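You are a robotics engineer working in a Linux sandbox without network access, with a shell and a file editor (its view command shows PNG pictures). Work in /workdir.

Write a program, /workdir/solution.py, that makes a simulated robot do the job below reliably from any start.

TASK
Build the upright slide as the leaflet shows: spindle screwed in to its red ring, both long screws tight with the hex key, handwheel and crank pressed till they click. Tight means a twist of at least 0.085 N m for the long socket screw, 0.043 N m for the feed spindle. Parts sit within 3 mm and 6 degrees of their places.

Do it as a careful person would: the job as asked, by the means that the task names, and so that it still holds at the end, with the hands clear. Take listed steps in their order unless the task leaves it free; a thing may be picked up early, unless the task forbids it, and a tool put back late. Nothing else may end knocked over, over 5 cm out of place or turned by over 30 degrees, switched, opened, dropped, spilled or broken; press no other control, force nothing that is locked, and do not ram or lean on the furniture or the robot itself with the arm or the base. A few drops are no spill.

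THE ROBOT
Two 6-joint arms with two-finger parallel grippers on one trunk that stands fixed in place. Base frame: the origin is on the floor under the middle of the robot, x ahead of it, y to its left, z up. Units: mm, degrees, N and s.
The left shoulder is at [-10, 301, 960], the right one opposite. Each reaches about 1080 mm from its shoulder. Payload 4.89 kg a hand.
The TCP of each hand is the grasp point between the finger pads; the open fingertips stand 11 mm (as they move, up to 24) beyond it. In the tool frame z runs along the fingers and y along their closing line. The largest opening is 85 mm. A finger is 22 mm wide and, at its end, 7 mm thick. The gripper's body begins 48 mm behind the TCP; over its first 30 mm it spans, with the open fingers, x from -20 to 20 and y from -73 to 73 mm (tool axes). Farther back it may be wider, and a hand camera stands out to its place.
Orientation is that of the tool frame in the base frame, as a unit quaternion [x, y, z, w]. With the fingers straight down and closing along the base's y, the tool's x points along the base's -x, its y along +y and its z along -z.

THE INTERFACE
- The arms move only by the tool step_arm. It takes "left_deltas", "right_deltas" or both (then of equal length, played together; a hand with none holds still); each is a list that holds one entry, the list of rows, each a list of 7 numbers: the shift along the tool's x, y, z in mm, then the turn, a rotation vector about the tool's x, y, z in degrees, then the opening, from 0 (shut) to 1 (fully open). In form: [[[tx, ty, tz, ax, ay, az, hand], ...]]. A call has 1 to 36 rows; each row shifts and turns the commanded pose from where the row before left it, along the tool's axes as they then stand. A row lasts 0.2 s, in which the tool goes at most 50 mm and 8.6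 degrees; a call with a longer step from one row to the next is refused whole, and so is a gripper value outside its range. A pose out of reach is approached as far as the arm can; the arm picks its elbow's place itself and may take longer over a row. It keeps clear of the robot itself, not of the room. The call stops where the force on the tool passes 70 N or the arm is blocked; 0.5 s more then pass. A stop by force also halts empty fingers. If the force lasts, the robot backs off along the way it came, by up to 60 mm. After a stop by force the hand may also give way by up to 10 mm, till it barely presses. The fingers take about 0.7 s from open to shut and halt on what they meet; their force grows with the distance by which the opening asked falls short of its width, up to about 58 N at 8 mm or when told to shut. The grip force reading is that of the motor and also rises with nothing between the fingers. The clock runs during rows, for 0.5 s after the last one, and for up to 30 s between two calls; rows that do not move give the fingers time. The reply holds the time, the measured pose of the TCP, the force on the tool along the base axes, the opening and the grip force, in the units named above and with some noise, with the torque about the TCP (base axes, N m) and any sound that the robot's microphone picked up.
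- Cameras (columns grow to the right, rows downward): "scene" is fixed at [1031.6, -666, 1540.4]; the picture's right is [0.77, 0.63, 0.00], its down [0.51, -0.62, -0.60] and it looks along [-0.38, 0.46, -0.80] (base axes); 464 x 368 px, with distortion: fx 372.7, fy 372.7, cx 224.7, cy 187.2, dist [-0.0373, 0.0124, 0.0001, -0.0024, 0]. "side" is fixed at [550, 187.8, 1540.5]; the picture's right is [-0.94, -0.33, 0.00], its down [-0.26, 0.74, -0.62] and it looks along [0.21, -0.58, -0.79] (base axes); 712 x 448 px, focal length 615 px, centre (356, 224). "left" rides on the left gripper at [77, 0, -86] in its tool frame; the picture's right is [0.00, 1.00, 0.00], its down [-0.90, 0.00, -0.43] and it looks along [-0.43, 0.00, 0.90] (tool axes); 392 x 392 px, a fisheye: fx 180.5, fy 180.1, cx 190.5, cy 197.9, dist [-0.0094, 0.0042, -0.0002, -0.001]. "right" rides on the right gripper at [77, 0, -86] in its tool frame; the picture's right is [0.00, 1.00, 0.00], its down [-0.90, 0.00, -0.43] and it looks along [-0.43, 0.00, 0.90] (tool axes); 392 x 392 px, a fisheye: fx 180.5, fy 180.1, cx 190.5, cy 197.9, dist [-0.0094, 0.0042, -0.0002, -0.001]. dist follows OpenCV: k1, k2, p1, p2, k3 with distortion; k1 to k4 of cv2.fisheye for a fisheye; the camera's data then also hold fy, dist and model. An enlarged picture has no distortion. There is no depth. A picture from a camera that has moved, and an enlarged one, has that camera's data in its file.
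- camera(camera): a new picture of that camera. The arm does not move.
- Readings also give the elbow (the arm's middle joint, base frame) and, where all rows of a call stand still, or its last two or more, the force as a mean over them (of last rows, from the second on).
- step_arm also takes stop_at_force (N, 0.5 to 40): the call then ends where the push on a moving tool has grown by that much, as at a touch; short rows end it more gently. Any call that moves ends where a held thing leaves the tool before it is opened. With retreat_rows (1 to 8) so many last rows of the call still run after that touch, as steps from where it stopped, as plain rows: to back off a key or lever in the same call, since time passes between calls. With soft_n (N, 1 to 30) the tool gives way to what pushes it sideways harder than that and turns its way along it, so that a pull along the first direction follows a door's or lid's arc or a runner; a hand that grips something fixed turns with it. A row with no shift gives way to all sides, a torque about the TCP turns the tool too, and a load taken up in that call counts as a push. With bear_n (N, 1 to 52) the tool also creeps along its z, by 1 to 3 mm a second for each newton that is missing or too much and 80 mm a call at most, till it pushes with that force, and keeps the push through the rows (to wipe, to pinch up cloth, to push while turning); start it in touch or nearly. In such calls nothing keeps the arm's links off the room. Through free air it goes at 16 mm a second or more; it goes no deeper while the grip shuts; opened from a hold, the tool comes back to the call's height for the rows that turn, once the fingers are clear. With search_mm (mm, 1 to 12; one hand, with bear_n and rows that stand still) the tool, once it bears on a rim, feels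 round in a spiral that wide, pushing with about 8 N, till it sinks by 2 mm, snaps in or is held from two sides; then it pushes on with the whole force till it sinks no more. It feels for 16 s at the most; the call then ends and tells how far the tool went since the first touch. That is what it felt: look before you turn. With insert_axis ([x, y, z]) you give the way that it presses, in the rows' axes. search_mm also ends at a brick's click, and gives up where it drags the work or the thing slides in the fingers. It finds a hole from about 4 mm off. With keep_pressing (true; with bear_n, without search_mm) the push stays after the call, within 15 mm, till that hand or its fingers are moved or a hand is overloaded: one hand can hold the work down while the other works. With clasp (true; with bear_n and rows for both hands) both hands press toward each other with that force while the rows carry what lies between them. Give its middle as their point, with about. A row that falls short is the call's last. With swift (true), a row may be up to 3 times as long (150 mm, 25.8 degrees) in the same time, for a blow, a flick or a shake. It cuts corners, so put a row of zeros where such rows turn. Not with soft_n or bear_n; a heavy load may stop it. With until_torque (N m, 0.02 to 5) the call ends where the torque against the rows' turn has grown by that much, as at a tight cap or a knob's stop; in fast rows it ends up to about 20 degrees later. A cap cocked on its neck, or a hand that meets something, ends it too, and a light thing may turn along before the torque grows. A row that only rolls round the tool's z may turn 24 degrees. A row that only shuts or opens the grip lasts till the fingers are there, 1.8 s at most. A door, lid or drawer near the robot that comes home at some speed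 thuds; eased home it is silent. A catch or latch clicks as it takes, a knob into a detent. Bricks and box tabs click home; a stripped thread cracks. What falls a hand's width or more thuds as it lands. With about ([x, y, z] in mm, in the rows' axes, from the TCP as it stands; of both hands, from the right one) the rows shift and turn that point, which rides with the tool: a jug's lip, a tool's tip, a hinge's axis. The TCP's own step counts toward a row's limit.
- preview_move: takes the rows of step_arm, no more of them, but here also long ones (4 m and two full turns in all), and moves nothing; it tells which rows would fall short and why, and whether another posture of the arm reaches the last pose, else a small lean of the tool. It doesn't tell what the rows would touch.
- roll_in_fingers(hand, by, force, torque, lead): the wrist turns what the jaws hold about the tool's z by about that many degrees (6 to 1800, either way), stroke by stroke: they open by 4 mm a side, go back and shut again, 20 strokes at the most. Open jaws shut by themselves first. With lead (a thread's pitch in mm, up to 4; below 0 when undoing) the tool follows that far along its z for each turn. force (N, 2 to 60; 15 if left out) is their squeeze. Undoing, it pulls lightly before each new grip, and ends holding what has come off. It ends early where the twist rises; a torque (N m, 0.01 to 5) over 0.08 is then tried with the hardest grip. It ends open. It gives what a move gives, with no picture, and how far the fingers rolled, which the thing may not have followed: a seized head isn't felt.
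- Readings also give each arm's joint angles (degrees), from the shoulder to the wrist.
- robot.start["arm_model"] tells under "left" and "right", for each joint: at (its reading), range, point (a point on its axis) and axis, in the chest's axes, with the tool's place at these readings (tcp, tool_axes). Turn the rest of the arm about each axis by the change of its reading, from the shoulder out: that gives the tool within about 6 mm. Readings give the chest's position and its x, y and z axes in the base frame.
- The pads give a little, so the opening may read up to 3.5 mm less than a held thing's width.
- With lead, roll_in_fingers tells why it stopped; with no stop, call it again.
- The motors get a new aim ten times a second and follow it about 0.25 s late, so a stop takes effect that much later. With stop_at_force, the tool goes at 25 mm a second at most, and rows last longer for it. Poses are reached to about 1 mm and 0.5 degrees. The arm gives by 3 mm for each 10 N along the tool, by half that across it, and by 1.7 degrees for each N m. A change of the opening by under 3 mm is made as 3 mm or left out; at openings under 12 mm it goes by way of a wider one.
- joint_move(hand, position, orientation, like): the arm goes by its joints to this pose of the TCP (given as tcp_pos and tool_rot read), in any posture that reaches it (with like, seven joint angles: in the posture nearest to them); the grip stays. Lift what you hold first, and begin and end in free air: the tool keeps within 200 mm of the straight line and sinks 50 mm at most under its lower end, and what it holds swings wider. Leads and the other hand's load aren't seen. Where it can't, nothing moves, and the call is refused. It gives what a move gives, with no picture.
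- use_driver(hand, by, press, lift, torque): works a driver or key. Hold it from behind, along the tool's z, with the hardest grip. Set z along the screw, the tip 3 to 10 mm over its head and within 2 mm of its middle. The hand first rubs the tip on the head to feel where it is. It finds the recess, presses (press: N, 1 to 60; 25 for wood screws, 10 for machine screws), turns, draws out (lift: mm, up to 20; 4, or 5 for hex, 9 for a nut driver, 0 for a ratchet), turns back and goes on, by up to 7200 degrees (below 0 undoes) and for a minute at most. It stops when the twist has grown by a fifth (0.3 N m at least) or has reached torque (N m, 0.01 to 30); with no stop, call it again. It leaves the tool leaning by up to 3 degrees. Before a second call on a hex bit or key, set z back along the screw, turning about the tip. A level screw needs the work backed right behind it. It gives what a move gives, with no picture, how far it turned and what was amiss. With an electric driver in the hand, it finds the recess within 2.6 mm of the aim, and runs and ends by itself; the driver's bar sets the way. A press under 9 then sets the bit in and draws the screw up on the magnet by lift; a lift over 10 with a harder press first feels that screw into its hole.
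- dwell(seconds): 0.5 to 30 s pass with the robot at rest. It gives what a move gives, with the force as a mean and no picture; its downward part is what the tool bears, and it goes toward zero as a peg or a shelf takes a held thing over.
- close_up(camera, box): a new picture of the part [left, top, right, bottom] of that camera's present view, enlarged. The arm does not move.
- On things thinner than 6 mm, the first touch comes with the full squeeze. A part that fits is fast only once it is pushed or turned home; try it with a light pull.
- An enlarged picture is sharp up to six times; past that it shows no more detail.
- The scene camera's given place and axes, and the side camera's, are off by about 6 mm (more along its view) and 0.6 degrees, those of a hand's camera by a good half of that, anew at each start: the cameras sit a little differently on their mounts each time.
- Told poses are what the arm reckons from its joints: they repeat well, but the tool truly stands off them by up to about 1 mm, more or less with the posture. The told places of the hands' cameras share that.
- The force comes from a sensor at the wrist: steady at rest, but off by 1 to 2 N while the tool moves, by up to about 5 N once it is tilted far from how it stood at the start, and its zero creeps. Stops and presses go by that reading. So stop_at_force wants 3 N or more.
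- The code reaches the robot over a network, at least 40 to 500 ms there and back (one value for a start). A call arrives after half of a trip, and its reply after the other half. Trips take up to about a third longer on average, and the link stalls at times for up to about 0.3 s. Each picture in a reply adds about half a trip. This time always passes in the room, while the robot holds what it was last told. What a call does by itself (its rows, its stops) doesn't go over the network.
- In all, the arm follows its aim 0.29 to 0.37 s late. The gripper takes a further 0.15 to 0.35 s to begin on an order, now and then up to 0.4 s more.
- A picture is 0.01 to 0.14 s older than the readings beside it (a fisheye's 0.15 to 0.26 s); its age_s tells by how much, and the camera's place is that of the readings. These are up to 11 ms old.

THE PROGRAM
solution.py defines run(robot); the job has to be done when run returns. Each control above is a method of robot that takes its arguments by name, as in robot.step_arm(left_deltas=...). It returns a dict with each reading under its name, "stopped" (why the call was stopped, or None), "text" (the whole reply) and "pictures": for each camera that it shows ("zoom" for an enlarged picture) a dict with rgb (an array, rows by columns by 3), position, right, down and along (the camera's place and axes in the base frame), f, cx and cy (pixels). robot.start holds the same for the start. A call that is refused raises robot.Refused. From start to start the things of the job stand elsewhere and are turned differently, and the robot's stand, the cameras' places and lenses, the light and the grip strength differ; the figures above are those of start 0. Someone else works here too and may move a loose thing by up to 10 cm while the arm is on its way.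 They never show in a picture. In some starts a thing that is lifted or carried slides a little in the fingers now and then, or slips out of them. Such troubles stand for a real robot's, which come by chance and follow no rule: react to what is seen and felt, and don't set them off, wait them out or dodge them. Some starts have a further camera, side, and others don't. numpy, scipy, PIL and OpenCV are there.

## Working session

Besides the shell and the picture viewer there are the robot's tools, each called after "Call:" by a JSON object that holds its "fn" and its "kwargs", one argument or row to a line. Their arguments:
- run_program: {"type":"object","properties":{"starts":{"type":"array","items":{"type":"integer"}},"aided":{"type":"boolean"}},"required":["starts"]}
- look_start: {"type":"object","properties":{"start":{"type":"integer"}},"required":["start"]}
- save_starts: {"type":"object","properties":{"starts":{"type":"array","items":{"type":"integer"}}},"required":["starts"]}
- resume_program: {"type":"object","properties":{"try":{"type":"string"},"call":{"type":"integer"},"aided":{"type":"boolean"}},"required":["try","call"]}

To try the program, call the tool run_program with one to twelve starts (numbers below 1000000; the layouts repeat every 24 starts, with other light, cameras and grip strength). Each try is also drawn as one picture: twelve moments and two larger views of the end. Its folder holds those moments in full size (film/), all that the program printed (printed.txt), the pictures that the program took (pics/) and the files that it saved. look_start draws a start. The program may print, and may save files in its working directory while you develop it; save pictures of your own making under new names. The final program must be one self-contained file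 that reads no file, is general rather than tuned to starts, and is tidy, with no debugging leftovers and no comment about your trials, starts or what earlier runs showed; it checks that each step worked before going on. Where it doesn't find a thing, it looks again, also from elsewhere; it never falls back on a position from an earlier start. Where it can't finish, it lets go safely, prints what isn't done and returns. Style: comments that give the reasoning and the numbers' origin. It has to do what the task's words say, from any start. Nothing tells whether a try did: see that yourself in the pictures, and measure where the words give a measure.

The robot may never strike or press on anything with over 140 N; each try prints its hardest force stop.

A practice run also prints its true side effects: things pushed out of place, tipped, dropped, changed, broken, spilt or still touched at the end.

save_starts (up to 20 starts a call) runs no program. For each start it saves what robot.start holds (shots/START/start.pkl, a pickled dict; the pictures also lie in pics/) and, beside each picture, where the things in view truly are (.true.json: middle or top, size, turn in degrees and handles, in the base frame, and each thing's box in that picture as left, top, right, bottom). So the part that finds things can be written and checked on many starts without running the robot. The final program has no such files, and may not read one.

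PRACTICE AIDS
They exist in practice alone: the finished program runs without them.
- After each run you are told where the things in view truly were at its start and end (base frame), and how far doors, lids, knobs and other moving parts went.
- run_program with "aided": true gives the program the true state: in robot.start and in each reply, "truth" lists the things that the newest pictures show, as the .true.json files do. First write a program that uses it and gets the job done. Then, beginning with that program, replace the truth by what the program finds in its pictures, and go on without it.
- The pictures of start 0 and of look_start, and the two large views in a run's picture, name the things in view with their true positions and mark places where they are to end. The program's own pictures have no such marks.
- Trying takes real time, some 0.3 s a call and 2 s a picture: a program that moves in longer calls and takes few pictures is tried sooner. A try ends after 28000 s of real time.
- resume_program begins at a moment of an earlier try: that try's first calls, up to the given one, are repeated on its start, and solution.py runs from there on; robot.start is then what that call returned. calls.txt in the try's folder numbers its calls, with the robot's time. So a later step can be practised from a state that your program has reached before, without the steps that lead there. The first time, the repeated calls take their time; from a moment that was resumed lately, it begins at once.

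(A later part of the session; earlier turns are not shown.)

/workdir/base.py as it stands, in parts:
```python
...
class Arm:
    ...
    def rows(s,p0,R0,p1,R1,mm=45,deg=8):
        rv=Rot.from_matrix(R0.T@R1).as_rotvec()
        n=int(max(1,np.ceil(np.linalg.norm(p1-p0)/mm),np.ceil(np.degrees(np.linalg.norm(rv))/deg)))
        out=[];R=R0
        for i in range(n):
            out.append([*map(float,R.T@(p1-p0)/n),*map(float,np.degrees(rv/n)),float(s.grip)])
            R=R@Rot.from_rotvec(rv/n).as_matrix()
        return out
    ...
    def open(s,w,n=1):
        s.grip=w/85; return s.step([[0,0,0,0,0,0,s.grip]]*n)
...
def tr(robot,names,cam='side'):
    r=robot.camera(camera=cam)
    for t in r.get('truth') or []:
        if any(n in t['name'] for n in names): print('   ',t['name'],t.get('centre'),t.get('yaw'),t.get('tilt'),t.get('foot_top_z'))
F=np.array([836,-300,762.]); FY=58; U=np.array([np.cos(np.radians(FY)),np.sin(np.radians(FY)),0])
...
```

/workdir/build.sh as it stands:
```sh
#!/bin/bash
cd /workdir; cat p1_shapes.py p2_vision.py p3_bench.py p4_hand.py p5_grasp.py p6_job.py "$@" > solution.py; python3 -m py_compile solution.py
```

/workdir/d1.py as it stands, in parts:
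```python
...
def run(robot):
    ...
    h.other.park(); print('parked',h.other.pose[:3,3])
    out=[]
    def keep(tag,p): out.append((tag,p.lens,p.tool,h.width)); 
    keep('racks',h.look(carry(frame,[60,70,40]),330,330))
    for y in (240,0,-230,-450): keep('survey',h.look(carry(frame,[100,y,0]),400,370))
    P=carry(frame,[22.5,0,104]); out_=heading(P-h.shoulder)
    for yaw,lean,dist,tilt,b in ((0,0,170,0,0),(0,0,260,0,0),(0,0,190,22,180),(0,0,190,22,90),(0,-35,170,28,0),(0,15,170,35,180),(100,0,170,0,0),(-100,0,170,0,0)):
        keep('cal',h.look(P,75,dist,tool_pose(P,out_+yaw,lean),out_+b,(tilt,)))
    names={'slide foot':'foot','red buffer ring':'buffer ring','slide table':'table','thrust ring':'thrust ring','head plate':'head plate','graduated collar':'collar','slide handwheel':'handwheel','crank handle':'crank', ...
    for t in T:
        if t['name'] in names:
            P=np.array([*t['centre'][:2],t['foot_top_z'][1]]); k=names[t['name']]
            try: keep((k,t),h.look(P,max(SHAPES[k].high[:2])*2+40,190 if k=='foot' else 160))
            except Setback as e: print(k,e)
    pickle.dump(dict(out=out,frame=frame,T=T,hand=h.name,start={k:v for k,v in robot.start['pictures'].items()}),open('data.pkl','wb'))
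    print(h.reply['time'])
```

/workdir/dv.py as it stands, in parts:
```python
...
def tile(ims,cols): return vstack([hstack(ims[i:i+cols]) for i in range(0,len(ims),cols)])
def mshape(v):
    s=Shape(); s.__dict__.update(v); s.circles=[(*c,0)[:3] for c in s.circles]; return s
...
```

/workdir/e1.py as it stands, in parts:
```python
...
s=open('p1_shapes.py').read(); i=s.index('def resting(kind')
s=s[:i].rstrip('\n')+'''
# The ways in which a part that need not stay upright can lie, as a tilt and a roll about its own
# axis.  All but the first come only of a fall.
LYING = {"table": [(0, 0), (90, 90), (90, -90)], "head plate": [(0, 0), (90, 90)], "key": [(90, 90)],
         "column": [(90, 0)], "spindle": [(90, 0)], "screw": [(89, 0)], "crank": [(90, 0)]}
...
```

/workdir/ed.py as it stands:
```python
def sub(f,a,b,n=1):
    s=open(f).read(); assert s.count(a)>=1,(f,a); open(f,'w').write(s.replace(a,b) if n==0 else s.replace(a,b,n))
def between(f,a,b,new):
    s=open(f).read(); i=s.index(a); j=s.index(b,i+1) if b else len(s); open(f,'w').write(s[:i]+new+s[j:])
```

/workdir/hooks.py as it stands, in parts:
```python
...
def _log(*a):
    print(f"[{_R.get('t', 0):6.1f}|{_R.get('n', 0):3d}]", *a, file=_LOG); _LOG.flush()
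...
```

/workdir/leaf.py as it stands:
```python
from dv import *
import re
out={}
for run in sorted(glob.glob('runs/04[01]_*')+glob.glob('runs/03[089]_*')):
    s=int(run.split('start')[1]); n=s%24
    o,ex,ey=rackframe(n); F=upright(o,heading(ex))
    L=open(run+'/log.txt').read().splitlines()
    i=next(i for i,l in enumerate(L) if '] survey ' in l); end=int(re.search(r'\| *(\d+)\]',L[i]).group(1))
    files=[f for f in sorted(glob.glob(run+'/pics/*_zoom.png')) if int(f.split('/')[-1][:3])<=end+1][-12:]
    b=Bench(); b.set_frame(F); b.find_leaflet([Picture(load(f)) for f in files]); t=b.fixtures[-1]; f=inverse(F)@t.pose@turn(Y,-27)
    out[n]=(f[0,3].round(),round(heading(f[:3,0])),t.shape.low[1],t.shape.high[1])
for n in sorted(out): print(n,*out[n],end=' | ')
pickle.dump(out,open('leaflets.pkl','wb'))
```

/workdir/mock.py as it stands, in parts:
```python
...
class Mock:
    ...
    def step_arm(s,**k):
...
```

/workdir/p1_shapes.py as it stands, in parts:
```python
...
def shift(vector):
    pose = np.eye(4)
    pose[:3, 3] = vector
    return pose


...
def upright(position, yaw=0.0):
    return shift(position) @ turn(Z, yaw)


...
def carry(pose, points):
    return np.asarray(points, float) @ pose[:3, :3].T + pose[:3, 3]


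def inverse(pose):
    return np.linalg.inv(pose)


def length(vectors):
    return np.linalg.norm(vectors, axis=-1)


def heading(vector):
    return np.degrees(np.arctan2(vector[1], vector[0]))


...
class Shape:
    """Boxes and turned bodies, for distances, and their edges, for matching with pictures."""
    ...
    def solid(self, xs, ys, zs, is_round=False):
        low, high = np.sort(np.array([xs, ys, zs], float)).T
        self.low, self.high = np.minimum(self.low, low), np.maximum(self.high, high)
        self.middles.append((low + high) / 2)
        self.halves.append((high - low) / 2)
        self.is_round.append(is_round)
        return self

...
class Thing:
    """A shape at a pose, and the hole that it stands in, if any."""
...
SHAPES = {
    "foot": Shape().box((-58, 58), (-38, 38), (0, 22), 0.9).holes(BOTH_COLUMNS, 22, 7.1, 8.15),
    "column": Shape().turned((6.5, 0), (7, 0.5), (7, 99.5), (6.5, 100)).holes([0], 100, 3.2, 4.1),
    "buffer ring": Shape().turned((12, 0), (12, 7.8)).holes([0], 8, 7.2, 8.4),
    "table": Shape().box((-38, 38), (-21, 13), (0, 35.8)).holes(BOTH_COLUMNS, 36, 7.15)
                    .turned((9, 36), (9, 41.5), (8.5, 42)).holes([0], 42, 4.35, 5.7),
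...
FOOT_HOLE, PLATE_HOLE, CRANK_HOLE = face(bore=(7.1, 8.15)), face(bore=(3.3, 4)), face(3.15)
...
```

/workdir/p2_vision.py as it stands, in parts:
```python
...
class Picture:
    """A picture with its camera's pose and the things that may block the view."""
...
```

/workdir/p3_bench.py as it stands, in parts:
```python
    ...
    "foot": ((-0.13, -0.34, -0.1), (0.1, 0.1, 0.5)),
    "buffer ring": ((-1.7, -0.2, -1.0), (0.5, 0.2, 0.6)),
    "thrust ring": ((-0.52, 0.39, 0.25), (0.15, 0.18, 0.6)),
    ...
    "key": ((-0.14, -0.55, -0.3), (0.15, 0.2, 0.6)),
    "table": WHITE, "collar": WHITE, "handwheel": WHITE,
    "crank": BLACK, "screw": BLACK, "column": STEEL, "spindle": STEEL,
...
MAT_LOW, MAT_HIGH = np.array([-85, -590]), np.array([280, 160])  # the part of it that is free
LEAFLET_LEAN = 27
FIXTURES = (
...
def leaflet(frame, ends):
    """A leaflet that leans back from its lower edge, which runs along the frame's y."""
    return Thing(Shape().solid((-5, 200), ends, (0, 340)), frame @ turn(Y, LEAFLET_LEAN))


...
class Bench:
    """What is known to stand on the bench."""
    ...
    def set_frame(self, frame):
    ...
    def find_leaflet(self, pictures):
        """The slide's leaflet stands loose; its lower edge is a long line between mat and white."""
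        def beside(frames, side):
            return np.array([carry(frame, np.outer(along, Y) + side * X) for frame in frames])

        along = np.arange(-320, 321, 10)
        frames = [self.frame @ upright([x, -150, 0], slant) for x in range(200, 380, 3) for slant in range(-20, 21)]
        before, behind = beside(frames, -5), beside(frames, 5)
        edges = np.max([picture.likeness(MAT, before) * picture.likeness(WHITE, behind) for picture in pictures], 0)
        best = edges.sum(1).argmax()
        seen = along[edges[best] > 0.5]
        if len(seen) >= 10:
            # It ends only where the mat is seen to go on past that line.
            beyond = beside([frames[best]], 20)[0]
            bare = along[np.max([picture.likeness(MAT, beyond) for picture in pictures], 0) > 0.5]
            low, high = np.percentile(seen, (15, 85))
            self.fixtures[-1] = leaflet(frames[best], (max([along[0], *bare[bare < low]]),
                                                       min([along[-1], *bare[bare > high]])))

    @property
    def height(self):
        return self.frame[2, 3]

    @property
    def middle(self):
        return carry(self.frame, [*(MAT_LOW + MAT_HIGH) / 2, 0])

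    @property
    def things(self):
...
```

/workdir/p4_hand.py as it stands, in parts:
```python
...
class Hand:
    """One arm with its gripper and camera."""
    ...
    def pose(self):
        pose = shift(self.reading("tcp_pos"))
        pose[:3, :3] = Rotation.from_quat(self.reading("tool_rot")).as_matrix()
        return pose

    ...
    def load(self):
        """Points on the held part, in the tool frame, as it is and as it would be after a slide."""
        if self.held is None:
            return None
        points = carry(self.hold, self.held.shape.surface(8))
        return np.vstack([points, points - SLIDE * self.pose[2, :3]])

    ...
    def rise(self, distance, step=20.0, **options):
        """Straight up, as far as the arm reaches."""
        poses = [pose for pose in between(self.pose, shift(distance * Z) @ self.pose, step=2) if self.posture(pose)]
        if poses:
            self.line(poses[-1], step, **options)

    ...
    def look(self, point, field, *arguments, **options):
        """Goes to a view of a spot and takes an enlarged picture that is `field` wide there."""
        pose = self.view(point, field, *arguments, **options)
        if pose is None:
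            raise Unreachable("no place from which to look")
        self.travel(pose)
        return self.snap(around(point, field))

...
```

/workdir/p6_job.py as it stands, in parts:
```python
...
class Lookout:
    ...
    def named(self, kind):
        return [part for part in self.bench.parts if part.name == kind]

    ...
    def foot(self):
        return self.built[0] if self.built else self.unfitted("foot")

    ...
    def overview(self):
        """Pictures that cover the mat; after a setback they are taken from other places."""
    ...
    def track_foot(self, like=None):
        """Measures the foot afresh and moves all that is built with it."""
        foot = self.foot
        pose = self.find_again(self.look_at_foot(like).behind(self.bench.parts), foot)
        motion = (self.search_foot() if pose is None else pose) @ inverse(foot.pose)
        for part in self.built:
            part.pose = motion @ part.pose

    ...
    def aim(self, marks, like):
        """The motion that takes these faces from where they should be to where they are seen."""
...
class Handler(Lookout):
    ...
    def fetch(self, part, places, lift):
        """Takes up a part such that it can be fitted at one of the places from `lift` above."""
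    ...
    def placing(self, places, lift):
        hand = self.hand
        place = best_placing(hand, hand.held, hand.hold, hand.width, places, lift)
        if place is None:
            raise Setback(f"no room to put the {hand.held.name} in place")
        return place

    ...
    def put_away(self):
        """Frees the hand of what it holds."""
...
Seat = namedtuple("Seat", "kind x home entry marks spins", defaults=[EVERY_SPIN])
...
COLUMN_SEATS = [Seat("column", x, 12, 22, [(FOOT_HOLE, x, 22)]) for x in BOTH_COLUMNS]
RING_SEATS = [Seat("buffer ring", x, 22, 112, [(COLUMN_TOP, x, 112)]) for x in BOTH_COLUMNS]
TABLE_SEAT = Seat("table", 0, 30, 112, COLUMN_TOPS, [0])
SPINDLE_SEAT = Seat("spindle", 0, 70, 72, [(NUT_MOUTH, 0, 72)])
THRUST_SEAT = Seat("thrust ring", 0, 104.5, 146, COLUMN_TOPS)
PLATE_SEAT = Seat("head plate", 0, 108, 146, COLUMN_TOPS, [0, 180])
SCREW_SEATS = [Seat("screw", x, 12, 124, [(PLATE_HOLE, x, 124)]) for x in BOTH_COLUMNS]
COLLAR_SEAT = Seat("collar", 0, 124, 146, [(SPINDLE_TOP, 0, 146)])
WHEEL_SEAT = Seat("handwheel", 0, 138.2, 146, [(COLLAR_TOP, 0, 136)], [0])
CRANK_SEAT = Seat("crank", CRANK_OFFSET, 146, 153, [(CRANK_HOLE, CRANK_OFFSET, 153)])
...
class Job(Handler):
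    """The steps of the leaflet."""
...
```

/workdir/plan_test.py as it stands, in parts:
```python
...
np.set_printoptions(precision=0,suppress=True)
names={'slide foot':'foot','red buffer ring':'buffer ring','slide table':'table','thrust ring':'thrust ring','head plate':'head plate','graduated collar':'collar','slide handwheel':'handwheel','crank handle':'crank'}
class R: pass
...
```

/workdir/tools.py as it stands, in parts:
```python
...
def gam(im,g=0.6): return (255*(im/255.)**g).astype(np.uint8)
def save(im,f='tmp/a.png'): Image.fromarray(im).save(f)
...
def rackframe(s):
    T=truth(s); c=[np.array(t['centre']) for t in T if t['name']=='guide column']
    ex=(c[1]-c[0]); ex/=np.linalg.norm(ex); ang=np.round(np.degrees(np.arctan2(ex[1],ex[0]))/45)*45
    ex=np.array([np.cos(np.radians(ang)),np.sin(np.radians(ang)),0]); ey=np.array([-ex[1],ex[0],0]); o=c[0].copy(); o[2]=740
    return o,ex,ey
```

```bash
cd /workdir && cat > e14.py <<'E'
from ed import *
between('p3_bench.py','            low, high = np.percentile(seen, (15, 85))','    @property\n    def height','''            first, last = np.percentile(seen, (15, 85))
            low, high = max([along[0], *bare[bare < first]]), min([along[-1], *bare[bare > last]])
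            first, last = seen[(seen >= low) & (seen <= high)][[0, -1]]
            ends = max(low, last - LEAFLET_WIDTH), min(high, first + LEAFLET_WIDTH)
            self.fixtures[-1] = leaflet(frames[best], ends)

''')
sub('p3_bench.py','LEAFLET_LEAN = 27','LEAFLET_LEAN, LEAFLET_WIDTH = 27, 450')
E
python3 e14.py; python3 leaf.py
cat > hooks_dropall.py <<'E'

# ---- drop statistics (development only)
import random as _rnd
_D = dict(at=None); _rng = _rnd.Random()
_NAMES = {'column': 'guide column', 'buffer ring': 'red buffer ring', 'table': 'slide table', 'spindle': 'feed spindle', 'screw': 'long socket screw', 'key': 'blue hex key',
          'collar': 'graduated collar', 'handwheel': 'slide handwheel', 'crank': 'crank handle', 'foot': 'slide foot'}
_play0 = Hand.play
def _play(s, rows, **o):
    if _D['at'] is not None and s.held is not None and not o:
        if _D.get('t0') is None: _D['t0'] = _R['t']
        k = max(0, int((_D['t0'] + _D['at'] - _R['t'] - 0.4) / 0.2))
        if k < len(rows):
            w = s.width; _D['at'] = None
            out = [[*map(float, r), 0.0] for r in rows[:k]] + [[*map(float, r), min(1, (w + 9) / 85)] for r in (list(rows[k:k + 3]) + [np.zeros(6)] * 3)[:3]] + [[0] * 6 + [0.0]] * 2
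            s.reply = s.robot.step_arm(**{s.name + '_deltas': [out[:36]]})
            return _play0(s, [np.zeros(6)] * 2)
    return _play0(s, rows, **o)
Hand.play = _play
def _pic(p): return dict(lens=p.lens, pose=p.pose, tool=p.tool, blockers=[(vars(b.shape), b.pose) for b in p.blockers])
def _drop(s, seat):
    hand = s.hand; part = next(p for p in s.named(seat.kind) if not hasattr(p, 'done')); part.done = True
    places = [s.foot.pose @ upright([seat.x, 0, seat.home], spin) for spin in seat.spins]; start = part.middle; name = _NAMES.get(part.name, part.name)
    before = [np.array(t['centre']) for t in s.robot.camera(camera='scene')['truth'] if t['name'] == name]
    at = _D['at'] = _rng.uniform(1.2, 5.5); _D['t0'] = None
    try:
        s.fetch(part, places, seat.entry - seat.home + 12); like = s.placing(places, seat.entry - seat.home + 12) @ inverse(hand.hold)
        s.track_foot(like); s.aim([Thing(FOOT_HOLE, s.foot.pose @ shift([24, 0, 22]))], like); hand.rise(30); hand.rise(-30)
    except Dropped: pass
    except Setback as e: _D['at'] = None; _log('@@ skipped', e); s.put_away(); return
    where = hand.pose[:3, 3]
    if part in s.bench.parts: s.bench.parts.remove(part)
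    hand.rise(60); s.robot.dwell(seconds=3)
    T = [t for t in s.robot.camera(camera='scene')['truth'] if t['name'] == name]
    others = [b for b in before if length(b - start) > 20]
    T = [t for t in T if all(length(np.array(t['centre']) - b) > 3 for b in others)]
    if not T: _log('@@ DROP', part.name, 'not in view'); return
    t = T[0]; c = np.array(t['centre']); low = t['foot_top_z'][0] - 740
    odd = low > 1.5 and length(c - start) > 5 or 3 < t['tilt'] < 87 or t['tilt'] > 93 or t['tilt'] > 80 and not part.shape.is_rod
    _log('@@ DROP', part.name, f'at {at:.1f} hand {length((where - start)[:2]):.0f} h {where[2] - 740:.0f} ->', f'moved {length((c - start)[:2]):.0f} low {low:.0f} z {c[2] - 740:.0f} tilt', t['tilt'], carry(inverse(s.bench.frame), c)[:2].round(), 'ODD' * bool(odd))
    s.bench.parts.append(Thing(Shape().solid((-20, 20), (-20, 20), (0, t['foot_top_z'][1] - 740)), shift([*c[:2], 740]), 'junk')); s.bench.parts[-1].done = 1; junk = s.bench.parts[-1]
    if odd:
        pics = s.overview(); s.bench.unsurveyed = False; close = []; size = length(part.shape.high - part.shape.low); b = heading(hand.shoulder - c)
        for bearing, tilts in ((b, (0, 8, 16)), (b + 60, (30, 22)), (b - 60, (30, 22))):
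            with contextlib.suppress(Setback): close.append(hand.look(c + [_rng.uniform(-8, 8), _rng.uniform(-8, 8), 0], 50 + 1.2 * size, 140 + size, None, bearing, tilts))
        _N[0] += 1
        _pk.dump(dict(kind=part.name, truth=t, frame=s.bench.frame, fixtures=[(vars(b.shape), b.pose) for b in s.bench.fixtures], parts=[(b.name, b.pose) for b in s.bench.parts if b.name != 'junk'],
                      junk=[b.pose for b in s.bench.parts if b.name == 'junk' and b is not junk], origin=s.origin[0], hand=where, overview=[_pic(p) for p in pics], close=[_pic(p) for p in close]), open(f'odd{_N[0]:03d}.pkl', 'wb'))
_steps0 = Job.steps
def _steps(s):
    seats = [*COLUMN_SEATS, *RING_SEATS, TABLE_SEAT, SPINDLE_SEAT, THRUST_SEAT, PLATE_SEAT, *SCREW_SEATS, Seat('key', 24, 136, 140, []), COLLAR_SEAT, WHEEL_SEAT, CRANK_SEAT]
    def guarded(seat):
        try: _drop(s, seat)
        except (Setback, StopIteration) as e: _log('@@ failed', repr(e)); _D['at'] = None; s.lost.clear()
    return _steps0(s)[:2] + [('drop', functools.partial(guarded, seat)) for seat in seats]
Job.steps = _steps
E
./build.sh hooks.py hooks_dropall.py
```

```text
0 308.0 1 -190.0 270.0 | 1 278.0 -5 -250.0 210.0 | 2 296.0 -2 -150.0 310.0 | 3 293.0 12 -320.0 140.0 | 4 302.0 -15 -270.0 320.0 | 5 299.0 8 -320.0 140.0 | 6 275.0 4 -290.0 170.0 | 7 308.0 -2 -200.0 260.0 | 8 299.0 0 -210.0 260.0 | 9 302.0 3 -240.0 220.0 | 10 287.0 -4 -210.0 250.0 | 11 302.0 0 -260.0 200.0 | 12 287.0 -15 -210.0 250.0 | 13 305.0 -4 -280.0 180.0 | 14 320.0 7 -210.0 240.0 | 15 305.0 6 -240.0 210.0 | 16 305.0 -10 -200.0 250.0 | 17 275.0 -3 -270.0 180.0 | 18 311.0 7 -220.0 240.0 | 19 314.0 4 -210.0 250.0 | 20 248.0 6 -280.0 170.0 | 21 272.0 -3 -240.0 210.0 | 22 320.0 -6 -230.0 230.0 | 23 287.0 -8 -170.0 300.0 | 
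```

Call:
{"fn": "run_program", "kwargs": {
  "starts": [192,205,206],
  "aided": true
}}

```text
start 192: the program ran to its end; ended at 687 s after 333 calls; force stops 0; side effects: slide table on the floor; picture: runs/042_start192/film.png
truly, at the start (base frame, mm): slide foot middle [836.0, -300.0, 751.0], turned 58.0 degrees; guide column middle [685.0, -190.0, 794.0], turned -90.0 degrees; red buffer ring middle [665.0, -272.0, 744.0], turned 32.0 degrees; guide column middle [730.0, -190.0, 794.0], turned -90.0 degrees; red buffer ring middle [836.0, -531.0, 744.0], turned -68.0 degrees; slide table middle [633.0, -77.0, 761.0], turned -90.0 degrees; thrust ring middle [671.0, -317.0, 743.0], turned 68.0 degrees; head plate middle [703.0, -364.0, 748.0], turned -175.0 degrees; graduated collar middle [652.0, -508.0, 746.0], turned -6.0 degrees; long socket screw middle [684.0, -122.0, 806.0], turned -90.0 degrees; long socket screw middle [720.0, -122.0, 806.0], turned -90.0 degrees; feed spindle middle [775.0, -190.0, 786.0], turned -90.0 degrees; slide handwheel middle [710.0, -440.0, 748.0], turned 87.0 degrees; crank handle middle [613.0, -183.0, 746.0], turned 57.0 degrees; stepped shaft middle [680.0, -10.0, 774.0], turned -90.0 degrees; short shaft middle [715.0, -10.0, 767.0], turned -90.0 degrees
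truly, at the end (base frame, mm): slide foot middle [836.0, -300.0, 751.0], turned 58.0 degrees; guide column middle [712.0, -307.0, 747.0], turned 48.0 degrees; red buffer ring middle [722.0, -280.0, 744.0], turned 57.0 degrees; guide column middle [730.0, -190.0, 794.0], turned -130.0 degrees; red buffer ring middle [874.0, -418.0, 744.0], turned -113.0 degrees; slide table middle [525.0, -51.0, 21.0], turned -6.0 degrees; thrust ring middle [687.0, -318.0, 743.0], turned 93.0 degrees; head plate middle [704.0, -369.0, 748.0], turned -180.0 degrees; graduated collar middle [652.0, -508.0, 746.0], turned 0.0 degrees; long socket screw middle [765.0, -153.0, 744.0], turned -105.0 degrees; long socket screw middle [716.0, -120.0, 806.0], turned -122.0 degrees; feed spindle middle [775.0, -190.0, 786.0], turned -64.0 degrees; slide handwheel middle [785.0, -422.0, 748.0], turned 32.0 degrees; crank handle middle [619.0, -182.0, 747.0], turned 52.0 degrees; blue hex key middle [776.0, -122.0, 797.0], turned -90.0 degrees; stepped shaft middle [680.0, -10.0, 774.0], turned -90.0 degrees
The upright slide is built.

start 205: the program ran to its end; ended at 738 s after 436 calls; force stops 0; side effects: none; picture: runs/042_start205/film.png
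truly, at the start (base frame, mm): slide foot middle [866.0, -309.0, 751.0], turned 159.0 degrees; guide column middle [685.0, -140.0, 794.0], turned -90.0 degrees; red buffer ring middle [723.0, -286.0, 744.0], turned 7.0 degrees; guide column middle [730.0, -140.0, 794.0], turned -90.0 degrees; red buffer ring middle [869.0, -22.0, 744.0], turned 78.0 degrees; slide table middle [870.0, -194.0, 761.0], turned -133.0 degrees; thrust ring middle [734.0, -242.0, 743.0], turned 67.0 degrees; head plate middle [676.0, -437.0, 748.0], turned 168.0 degrees; graduated collar middle [663.0, -229.0, 746.0], turned 73.0 degrees; long socket screw middle [684.0, -72.0, 806.0], turned -90.0 degrees; long socket screw middle [720.0, -72.0, 806.0], turned -90.0 degrees; feed spindle middle [775.0, -140.0, 786.0], turned -90.0 degrees; slide handwheel middle [780.0, -438.0, 748.0], turned -65.0 degrees; crank handle middle [912.0, -108.0, 746.0], turned -98.0 degrees; stepped shaft middle [680.0, 40.0, 774.0], turned -90.0 degrees; gear spacer middle [670.0, 140.0, 744.0], turned -90.0 degrees
truly, at the end (base frame, mm): slide foot middle [866.0, -309.0, 751.0], turned 159.0 degrees; guide column middle [617.0, -131.0, 748.0], turned -125.0 degrees; red buffer ring middle [740.0, -288.0, 744.0], turned 5.0 degrees; guide column middle [794.0, -191.0, 790.0], turned -124.0 degrees; red buffer ring middle [969.0, -279.0, 744.0], turned 39.0 degrees; slide table middle [861.0, -182.0, 761.0], turned -138.0 degrees; thrust ring middle [793.0, -264.0, 743.0], turned 40.0 degrees; head plate middle [940.0, -339.0, 748.0], turned 69.0 degrees; graduated collar middle [852.0, -287.0, 768.0], turned 11.0 degrees; long socket screw middle [792.0, -92.0, 744.0], turned -75.0 degrees;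 long socket screw middle [815.0, -100.0, 745.0], turned -75.0 degrees; feed spindle middle [775.0, -140.0, 786.0], turned -80.0 degrees; slide handwheel middle [839.0, -369.0, 766.0], turned 64.0 degrees; crank handle middle [911.0, -111.0, 747.0], turned -108.0 degrees; blue hex key middle [776.0, -72.0, 797.0], turned -90.0 degrees; cover screw middle [820.0, 40.0, 761.0], turned -90.0 degrees
The upright slide is built.

start 206: the program ran to its end; ended at 216 s after 88 calls; force stops 0; side effects: slide column b is still touched; picture: runs/042_start206/film.png
truly, at the start (base frame, mm): slide foot middle [826.0, -377.0, 751.0], turned 75.0 degrees; guide column middle [685.0, -140.0, 794.0], turned -90.0 degrees; red buffer ring middle [908.0, -190.0, 744.0], turned -17.0 degrees; guide column middle [730.0, -140.0, 794.0], turned -90.0 degrees; red buffer ring middle [898.0, -252.0, 744.0], turned -161.0 degrees; slide table middle [767.0, -250.0, 761.0], turned 175.0 degrees; thrust ring middle [679.0, -264.0, 743.0], turned 95.0 degrees; head plate middle [664.0, -384.0, 748.0], turned 98.0 degrees; graduated collar middle [714.0, -462.0, 746.0], turned 91.0 degrees; long socket screw middle [684.0, -72.0, 806.0], turned -90.0 degrees; long socket screw middle [720.0, -72.0, 806.0], turned -90.0 degrees; feed spindle middle [775.0, -140.0, 786.0], turned -90.0 degrees; slide handwheel middle [779.0, -511.0, 748.0], turned 78.0 degrees; crank handle middle [737.0, -349.0, 746.0], turned -74.0 degrees; stepped shaft middle [680.0, 40.0, 774.0], turned -90.0 degrees; blue hex key middle [776.0, -72.0, 797.0], turned -90.0 degrees
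truly, at the end (base frame, mm): slide foot middle [826.0, -377.0, 751.0], turned 75.0 degrees; guide column middle [685.0, -140.0, 794.0], turned -73.0 degrees; red buffer ring middle [908.0, -190.0, 744.0], turned -17.0 degrees; guide column middle [729.0, -140.0, 794.0], turned -90.0 degrees; red buffer ring middle [898.0, -252.0, 744.0], turned -161.0 degrees; slide table middle [767.0, -250.0, 761.0], turned 175.0 degrees; thrust ring middle [679.0, -264.0, 743.0], turned 95.0 degrees; head plate middle [664.0, -384.0, 748.0], turned 98.0 degrees; graduated collar middle [714.0, -462.0, 746.0], turned 91.0 degrees; long socket screw middle [684.0, -72.0, 806.0], turned -90.0 degrees; long socket screw middle [720.0, -72.0, 806.0], turned -90.0 degrees; feed spindle middle [775.0, -140.0, 786.0], turned -90.0 degrees; slide handwheel middle [779.0, -511.0, 748.0], turned 78.0 degrees; crank handle middle [737.0, -349.0, 746.0], turned -74.0 degrees; blue hex key middle [776.0, -72.0, 797.0], turned -90.0 degrees; black shaft middle [750.0, 40.0, 777.0], turned -90.0 degrees
truly, parts that move: door turns from 0 (shut) to 100 (open) degrees: 0 at the start, 0 to 0 on the way, 0 at the end
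The upright slide is built.
```

```bash
cd /workdir; grep -h "@@" runs/042_*/log.txt | cut -c14-170; ls runs/042_*/odd*; sed -n '/ready_foot/,$p' runs/042_start206/log.txt | grep -v settle | head -20 | cut -c1-220
```

```text
@@ DROP column at 3.7 hand 44 h 252 -> moved 120 low -2 z 7 tilt 90 [  26. -118.] 
@@ DROP column at 2.1 hand 0 h 177 -> moved 1 low 4 z 54 tilt 0 [44.  0.] 
@@ DROP buffer ring at 4.8 hand 143 h 144 -> moved 119 low 0 z 4 tilt 0 [ 189. -227.] 
@@ DROP buffer ring at 4.0 hand 142 h 141 -> moved 58 low 0 z 4 tilt 0 [ 37. -90.] 
@@ DROP table at 3.1 hand 110 h 211 -> moved 111 low -740 z -719 tilt 180 [-161.  139.] ODD
@@ DROP spindle at 1.8 hand 4 h 146 -> moved 1 low 4 z 46 tilt 0 [89.  0.] 
@@ DROP thrust ring at 3.8 hand 37 h 99 -> moved 16 low 0 z 3 tilt 0 [   2. -128.] 
@@ DROP head plate at 2.4 hand 0 h 75 -> moved 5 low 0 z 8 tilt 0 [  19. -179.] 
@@ DROP screw at 4.3 hand 55 h 285 -> moved 88 low -4 z 4 tilt 89 [79. 37.] 
@@ DROP screw at 1.6 hand 5 h 285 -> moved 4 low 4 z 66 tilt 4 [30. 70.] ODD
@@ skipped no way to take hold of the key
@@ DROP collar at 1.8 hand 1 h 84 -> moved 0 low 0 z 6 tilt 0 [ -33. -318.] 
@@ DROP handwheel at 5.0 hand 57 h 117 -> moved 76 low 0 z 8 tilt 0 [ 100. -232.] 
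@@ DROP crank at 1.8 hand 6 h 146 -> moved 4 low -2 z 7 tilt 90 [-67.   8.] 
@@ DROP column at 3.6 hand 50 h 226 -> moved 69 low -4 z 8 tilt 94 [-68.   9.] ODD
@@ DROP column at 4.8 hand 120 h 171 -> moved 82 low 0 z 50 tilt 0 [109. -51.] 
@@ DROP buffer ring at 2.6 hand 66 h 113 -> moved 18 low 0 z 4 tilt 0 [  55. -148.] 
@@ DROP buffer ring at 4.2 hand 301 h 183 -> moved 276 low 0 z 4 tilt 180 [ 284. -139.] ODD
@@ DROP table at 1.4 hand 0 h 161 -> moved 14 low 0 z 21 tilt 0 [176. -42.] 
@@ DROP spindle at 2.4 hand 1 h 208 -> moved 0 low 4 z 46 tilt 0 [90.  0.] 
@@ DROP thrust ring at 3.8 hand 91 h 124 -> moved 64 low 0 z 3 tilt 0 [ 108. -124.] 
@@ DROP head plate at 4.8 hand 281 h 182 -> moved 282 low 0 z 8 tilt 180 [ 255. -199.] ODD
@@ DROP screw at 3.4 hand 57 h 282 -> moved 112 low -5 z 6 tilt 87 [107.  49.] 
@@ DROP screw at 4.4 hand 99 h 258 -> moved 101 low -5 z 5 tilt 88 [130.  40.] 
@@ skipped no way to take hold of the key
@@ DROP collar at 4.6 hand 243 h 166 -> moved 198 low 22 z 28 tilt 0 [ 167. -147.] ODD
@@ DROP handwheel at 4.6 hand 83 h 183 -> moved 91 low -7 z 26 tilt 90 [ 154. -229.] ODD
@@ DROP crank at 2.5 hand 25 h 98 -> moved 4 low -1 z 7 tilt 90 [226.  29.] 
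@@ DROP column at 2.7 hand 1 h 163 -> moved 0 low 4 z 54 tilt 0 [ 0. -0.] 
@@ skipped no place from which to look
@@ failed Unreachable('no place from which to look')
@@ skipped no place from which to look
@@ failed Unreachable('no place from which to look')
@@ skipped no place from which to look
@@ failed Unreachable('no place from which to look')
@@ skipped no place from which to look
@@ failed Unreachable('no place from which to look')
@@ skipped no place from which to look
@@ failed Unreachable('no place from which to look')
@@ skipped no place from which to look
@@ failed Unreachable('no place from which to look')
@@ skipped no place from which to look
@@ failed Unreachable('no place from which to look')
@@ skipped no place from which to look
@@ failed Unreachable('no place from which to look')
@@ skipped no place from which to look
@@ failed Unreachable('no place from which to look')
@@ skipped no place from which to look
@@ failed Unreachable('no place from which to look')
@@ skipped no place from which to look
@@ failed Unreachable('no place from which to look')
@@ skipped no place from which to look
@@ failed Unreachable('no place from which to look')
@@ skipped no place from which to look
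@@ failed Unreachable('no place from which to look')
runs/042_start192/odd010.pkl
runs/042_start192/odd016.pkl
runs/042_start205/odd005.pkl
runs/042_start205/odd009.pkl
runs/042_start205/odd015.pkl
runs/042_start205/odd020.pkl
runs/042_start205/odd023.pkl
[ 117.9| 53] attempt ('=======', 'ready_foot', [], True) cpu 18.9
[ 122.3| 56] look tilt 0 dist 160 f 816 cpu 0.2
[ 122.3| 56]   match4 inspect column q0.87 [-0.09 -0.11] [ 684.66 -139.76  744.54] truth guide column [ 0.43 -0.32 -0.54] tilt 0
[ 132.3| 60]     step_arm {'stop_at_force': 6} [685.0, -139.5, 849.1] F [0.1, 0.4, 0.9] T [-0.07, 0.01, 0.01] w 28.1 
[ 136.5| 62] pick ('column', '[ 684.47 -139.6   848.66] z[ 0. -0. -1.] yaw 140', 28, 'w', 13.9, 'hold', '[ -0.02  -0.   104.56] z[-0. -0. -1.] yaw 50') cpu 0.0
[ 140.8| 64] look RAISED the column left the fingers
[ 146.4| 66]     dwell {'seconds': 3} [684.3, -139.7, 963.1] F [0.0, 1.0, -0.5] T [-0.13, 0.01, -0.02] w 0.0 
[ 146.4| 67] @@ DROP column at 2.7 hand 1 h 163 -> moved 0 low 4 z 54 tilt 0 [ 0. -0.] 
[ 146.4| 67] attempt ('=======', 'guarded', [('column', -24.0)], True) cpu 0.9
[ 149.5| 70] look tilt 0 dist 160 f 817 cpu 0.2
[ 149.5| 70]   match5 inspect column q0.89 [-0.18 -0.01] [ 729.64 -139.75  744.54] truth guide column [ 0.37 -0.41 -0.54] tilt 0
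[ 159.8| 74]     step_arm {'stop_at_force': 6} [729.8, -139.2, 848.8] F [0.4, 0.6, -0.4] T [-0.09, 0.06, -0.01] w 28.1 
[ 162.7| 76] pick ('column', '[ 729.62 -139.42  848.66] z[ 0. -0. -1.] yaw -180', 28, 'w', 13.9, 'hold', '[ -0.37   0.   104.36] z[ 0. -0. -1.] yaw 90') cpu 0.0
[ 162.7| 76] look RAISED no place from which to look
[ 162.7| 76] @@ skipped no place from which to look
[ 162.7| 76] look RAISED no place from which to look
[ 162.7| 76] stand RAISED no place from which to look
[ 162.7| 76] @@ failed Unreachable('no place from which to look')
[ 162.7| 76] attempt ('=======', 'guarded', [('column', 24.0)], True) cpu 4.6
[ 162.7| 77] look RAISED no place from which to look
```

```bash
cd /workdir && cat > oddv.py <<'E'
from dv import *
def oload(f):
    m=pickle.load(open(f,'rb'))
    mk=lambda p:Picture(p['lens'],p['pose'],p['tool'],[Thing(mshape(s),q) for s,q in p['blockers']])
    m['overview']=[mk(p) for p in m['overview']]; m['close']=[mk(p) for p in m['close']]
    b=Bench(); b.set_frame(m['frame']); b.fixtures=[Thing(mshape(s),p) for s,p in m['fixtures']]; b.unsurveyed=False
    b.parts=[Thing(SHAPES[n],p,n) for n,p in m['parts']]; m['bench']=b
    return m
if __name__=='__main__':
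    ims=[]
    for f in sys.argv[1:]:
        m=oload(f); ims+=[gam(np.asarray(p.lens['rgb']),0.7) for p in m['close'][:2]]
    save(tile(ims,4),'tmp/v.png')
E
python3 oddv.py runs/042_start205/odd*.pkl runs/042_start192/odd016.pkl; grep -n "table" runs/042_start192/log.txt | cut -c1-200 | head
```

```text
29:[  98.2| 51] survey [('foot', [836.0, -300.0, 753.0]), ('table', [633.0, -77.0, 763.0]), ('handwheel', [712.0, -440.0, 750.0]), ('head plate', [704.0, -364.0, 750.0]), ('collar', [652.0, -508.0, 74
72:[ 247.1|118]   match8 find_again table q0.97 [-0.03  0.26 -0.58] [637.5  -77.28 741.85] truth slide table [-0.5   0.3  -1.85] tilt 0
76:[ 263.0|124] pick ('table', '[633.5  -77.3  783.75] z[-0.  0. -1.] yaw 90', 48, 'w', 34.0, 'hold', '[ 0.45 -4.   41.85] z[-0.01 -0.   -1.  ] yaw -180') cpu 0.0
78:[ 270.1|127] look RAISED the table left the fingers
80:[ 275.8|130] @@ DROP table at 3.1 hand 110 h 211 -> moved 111 low -740 z -719 tilt 180 [-161.  139.] ODD
96:[ 345.3|166] attempt ('=======', 'guarded', [('table', 0)], True) cpu 4.9
```

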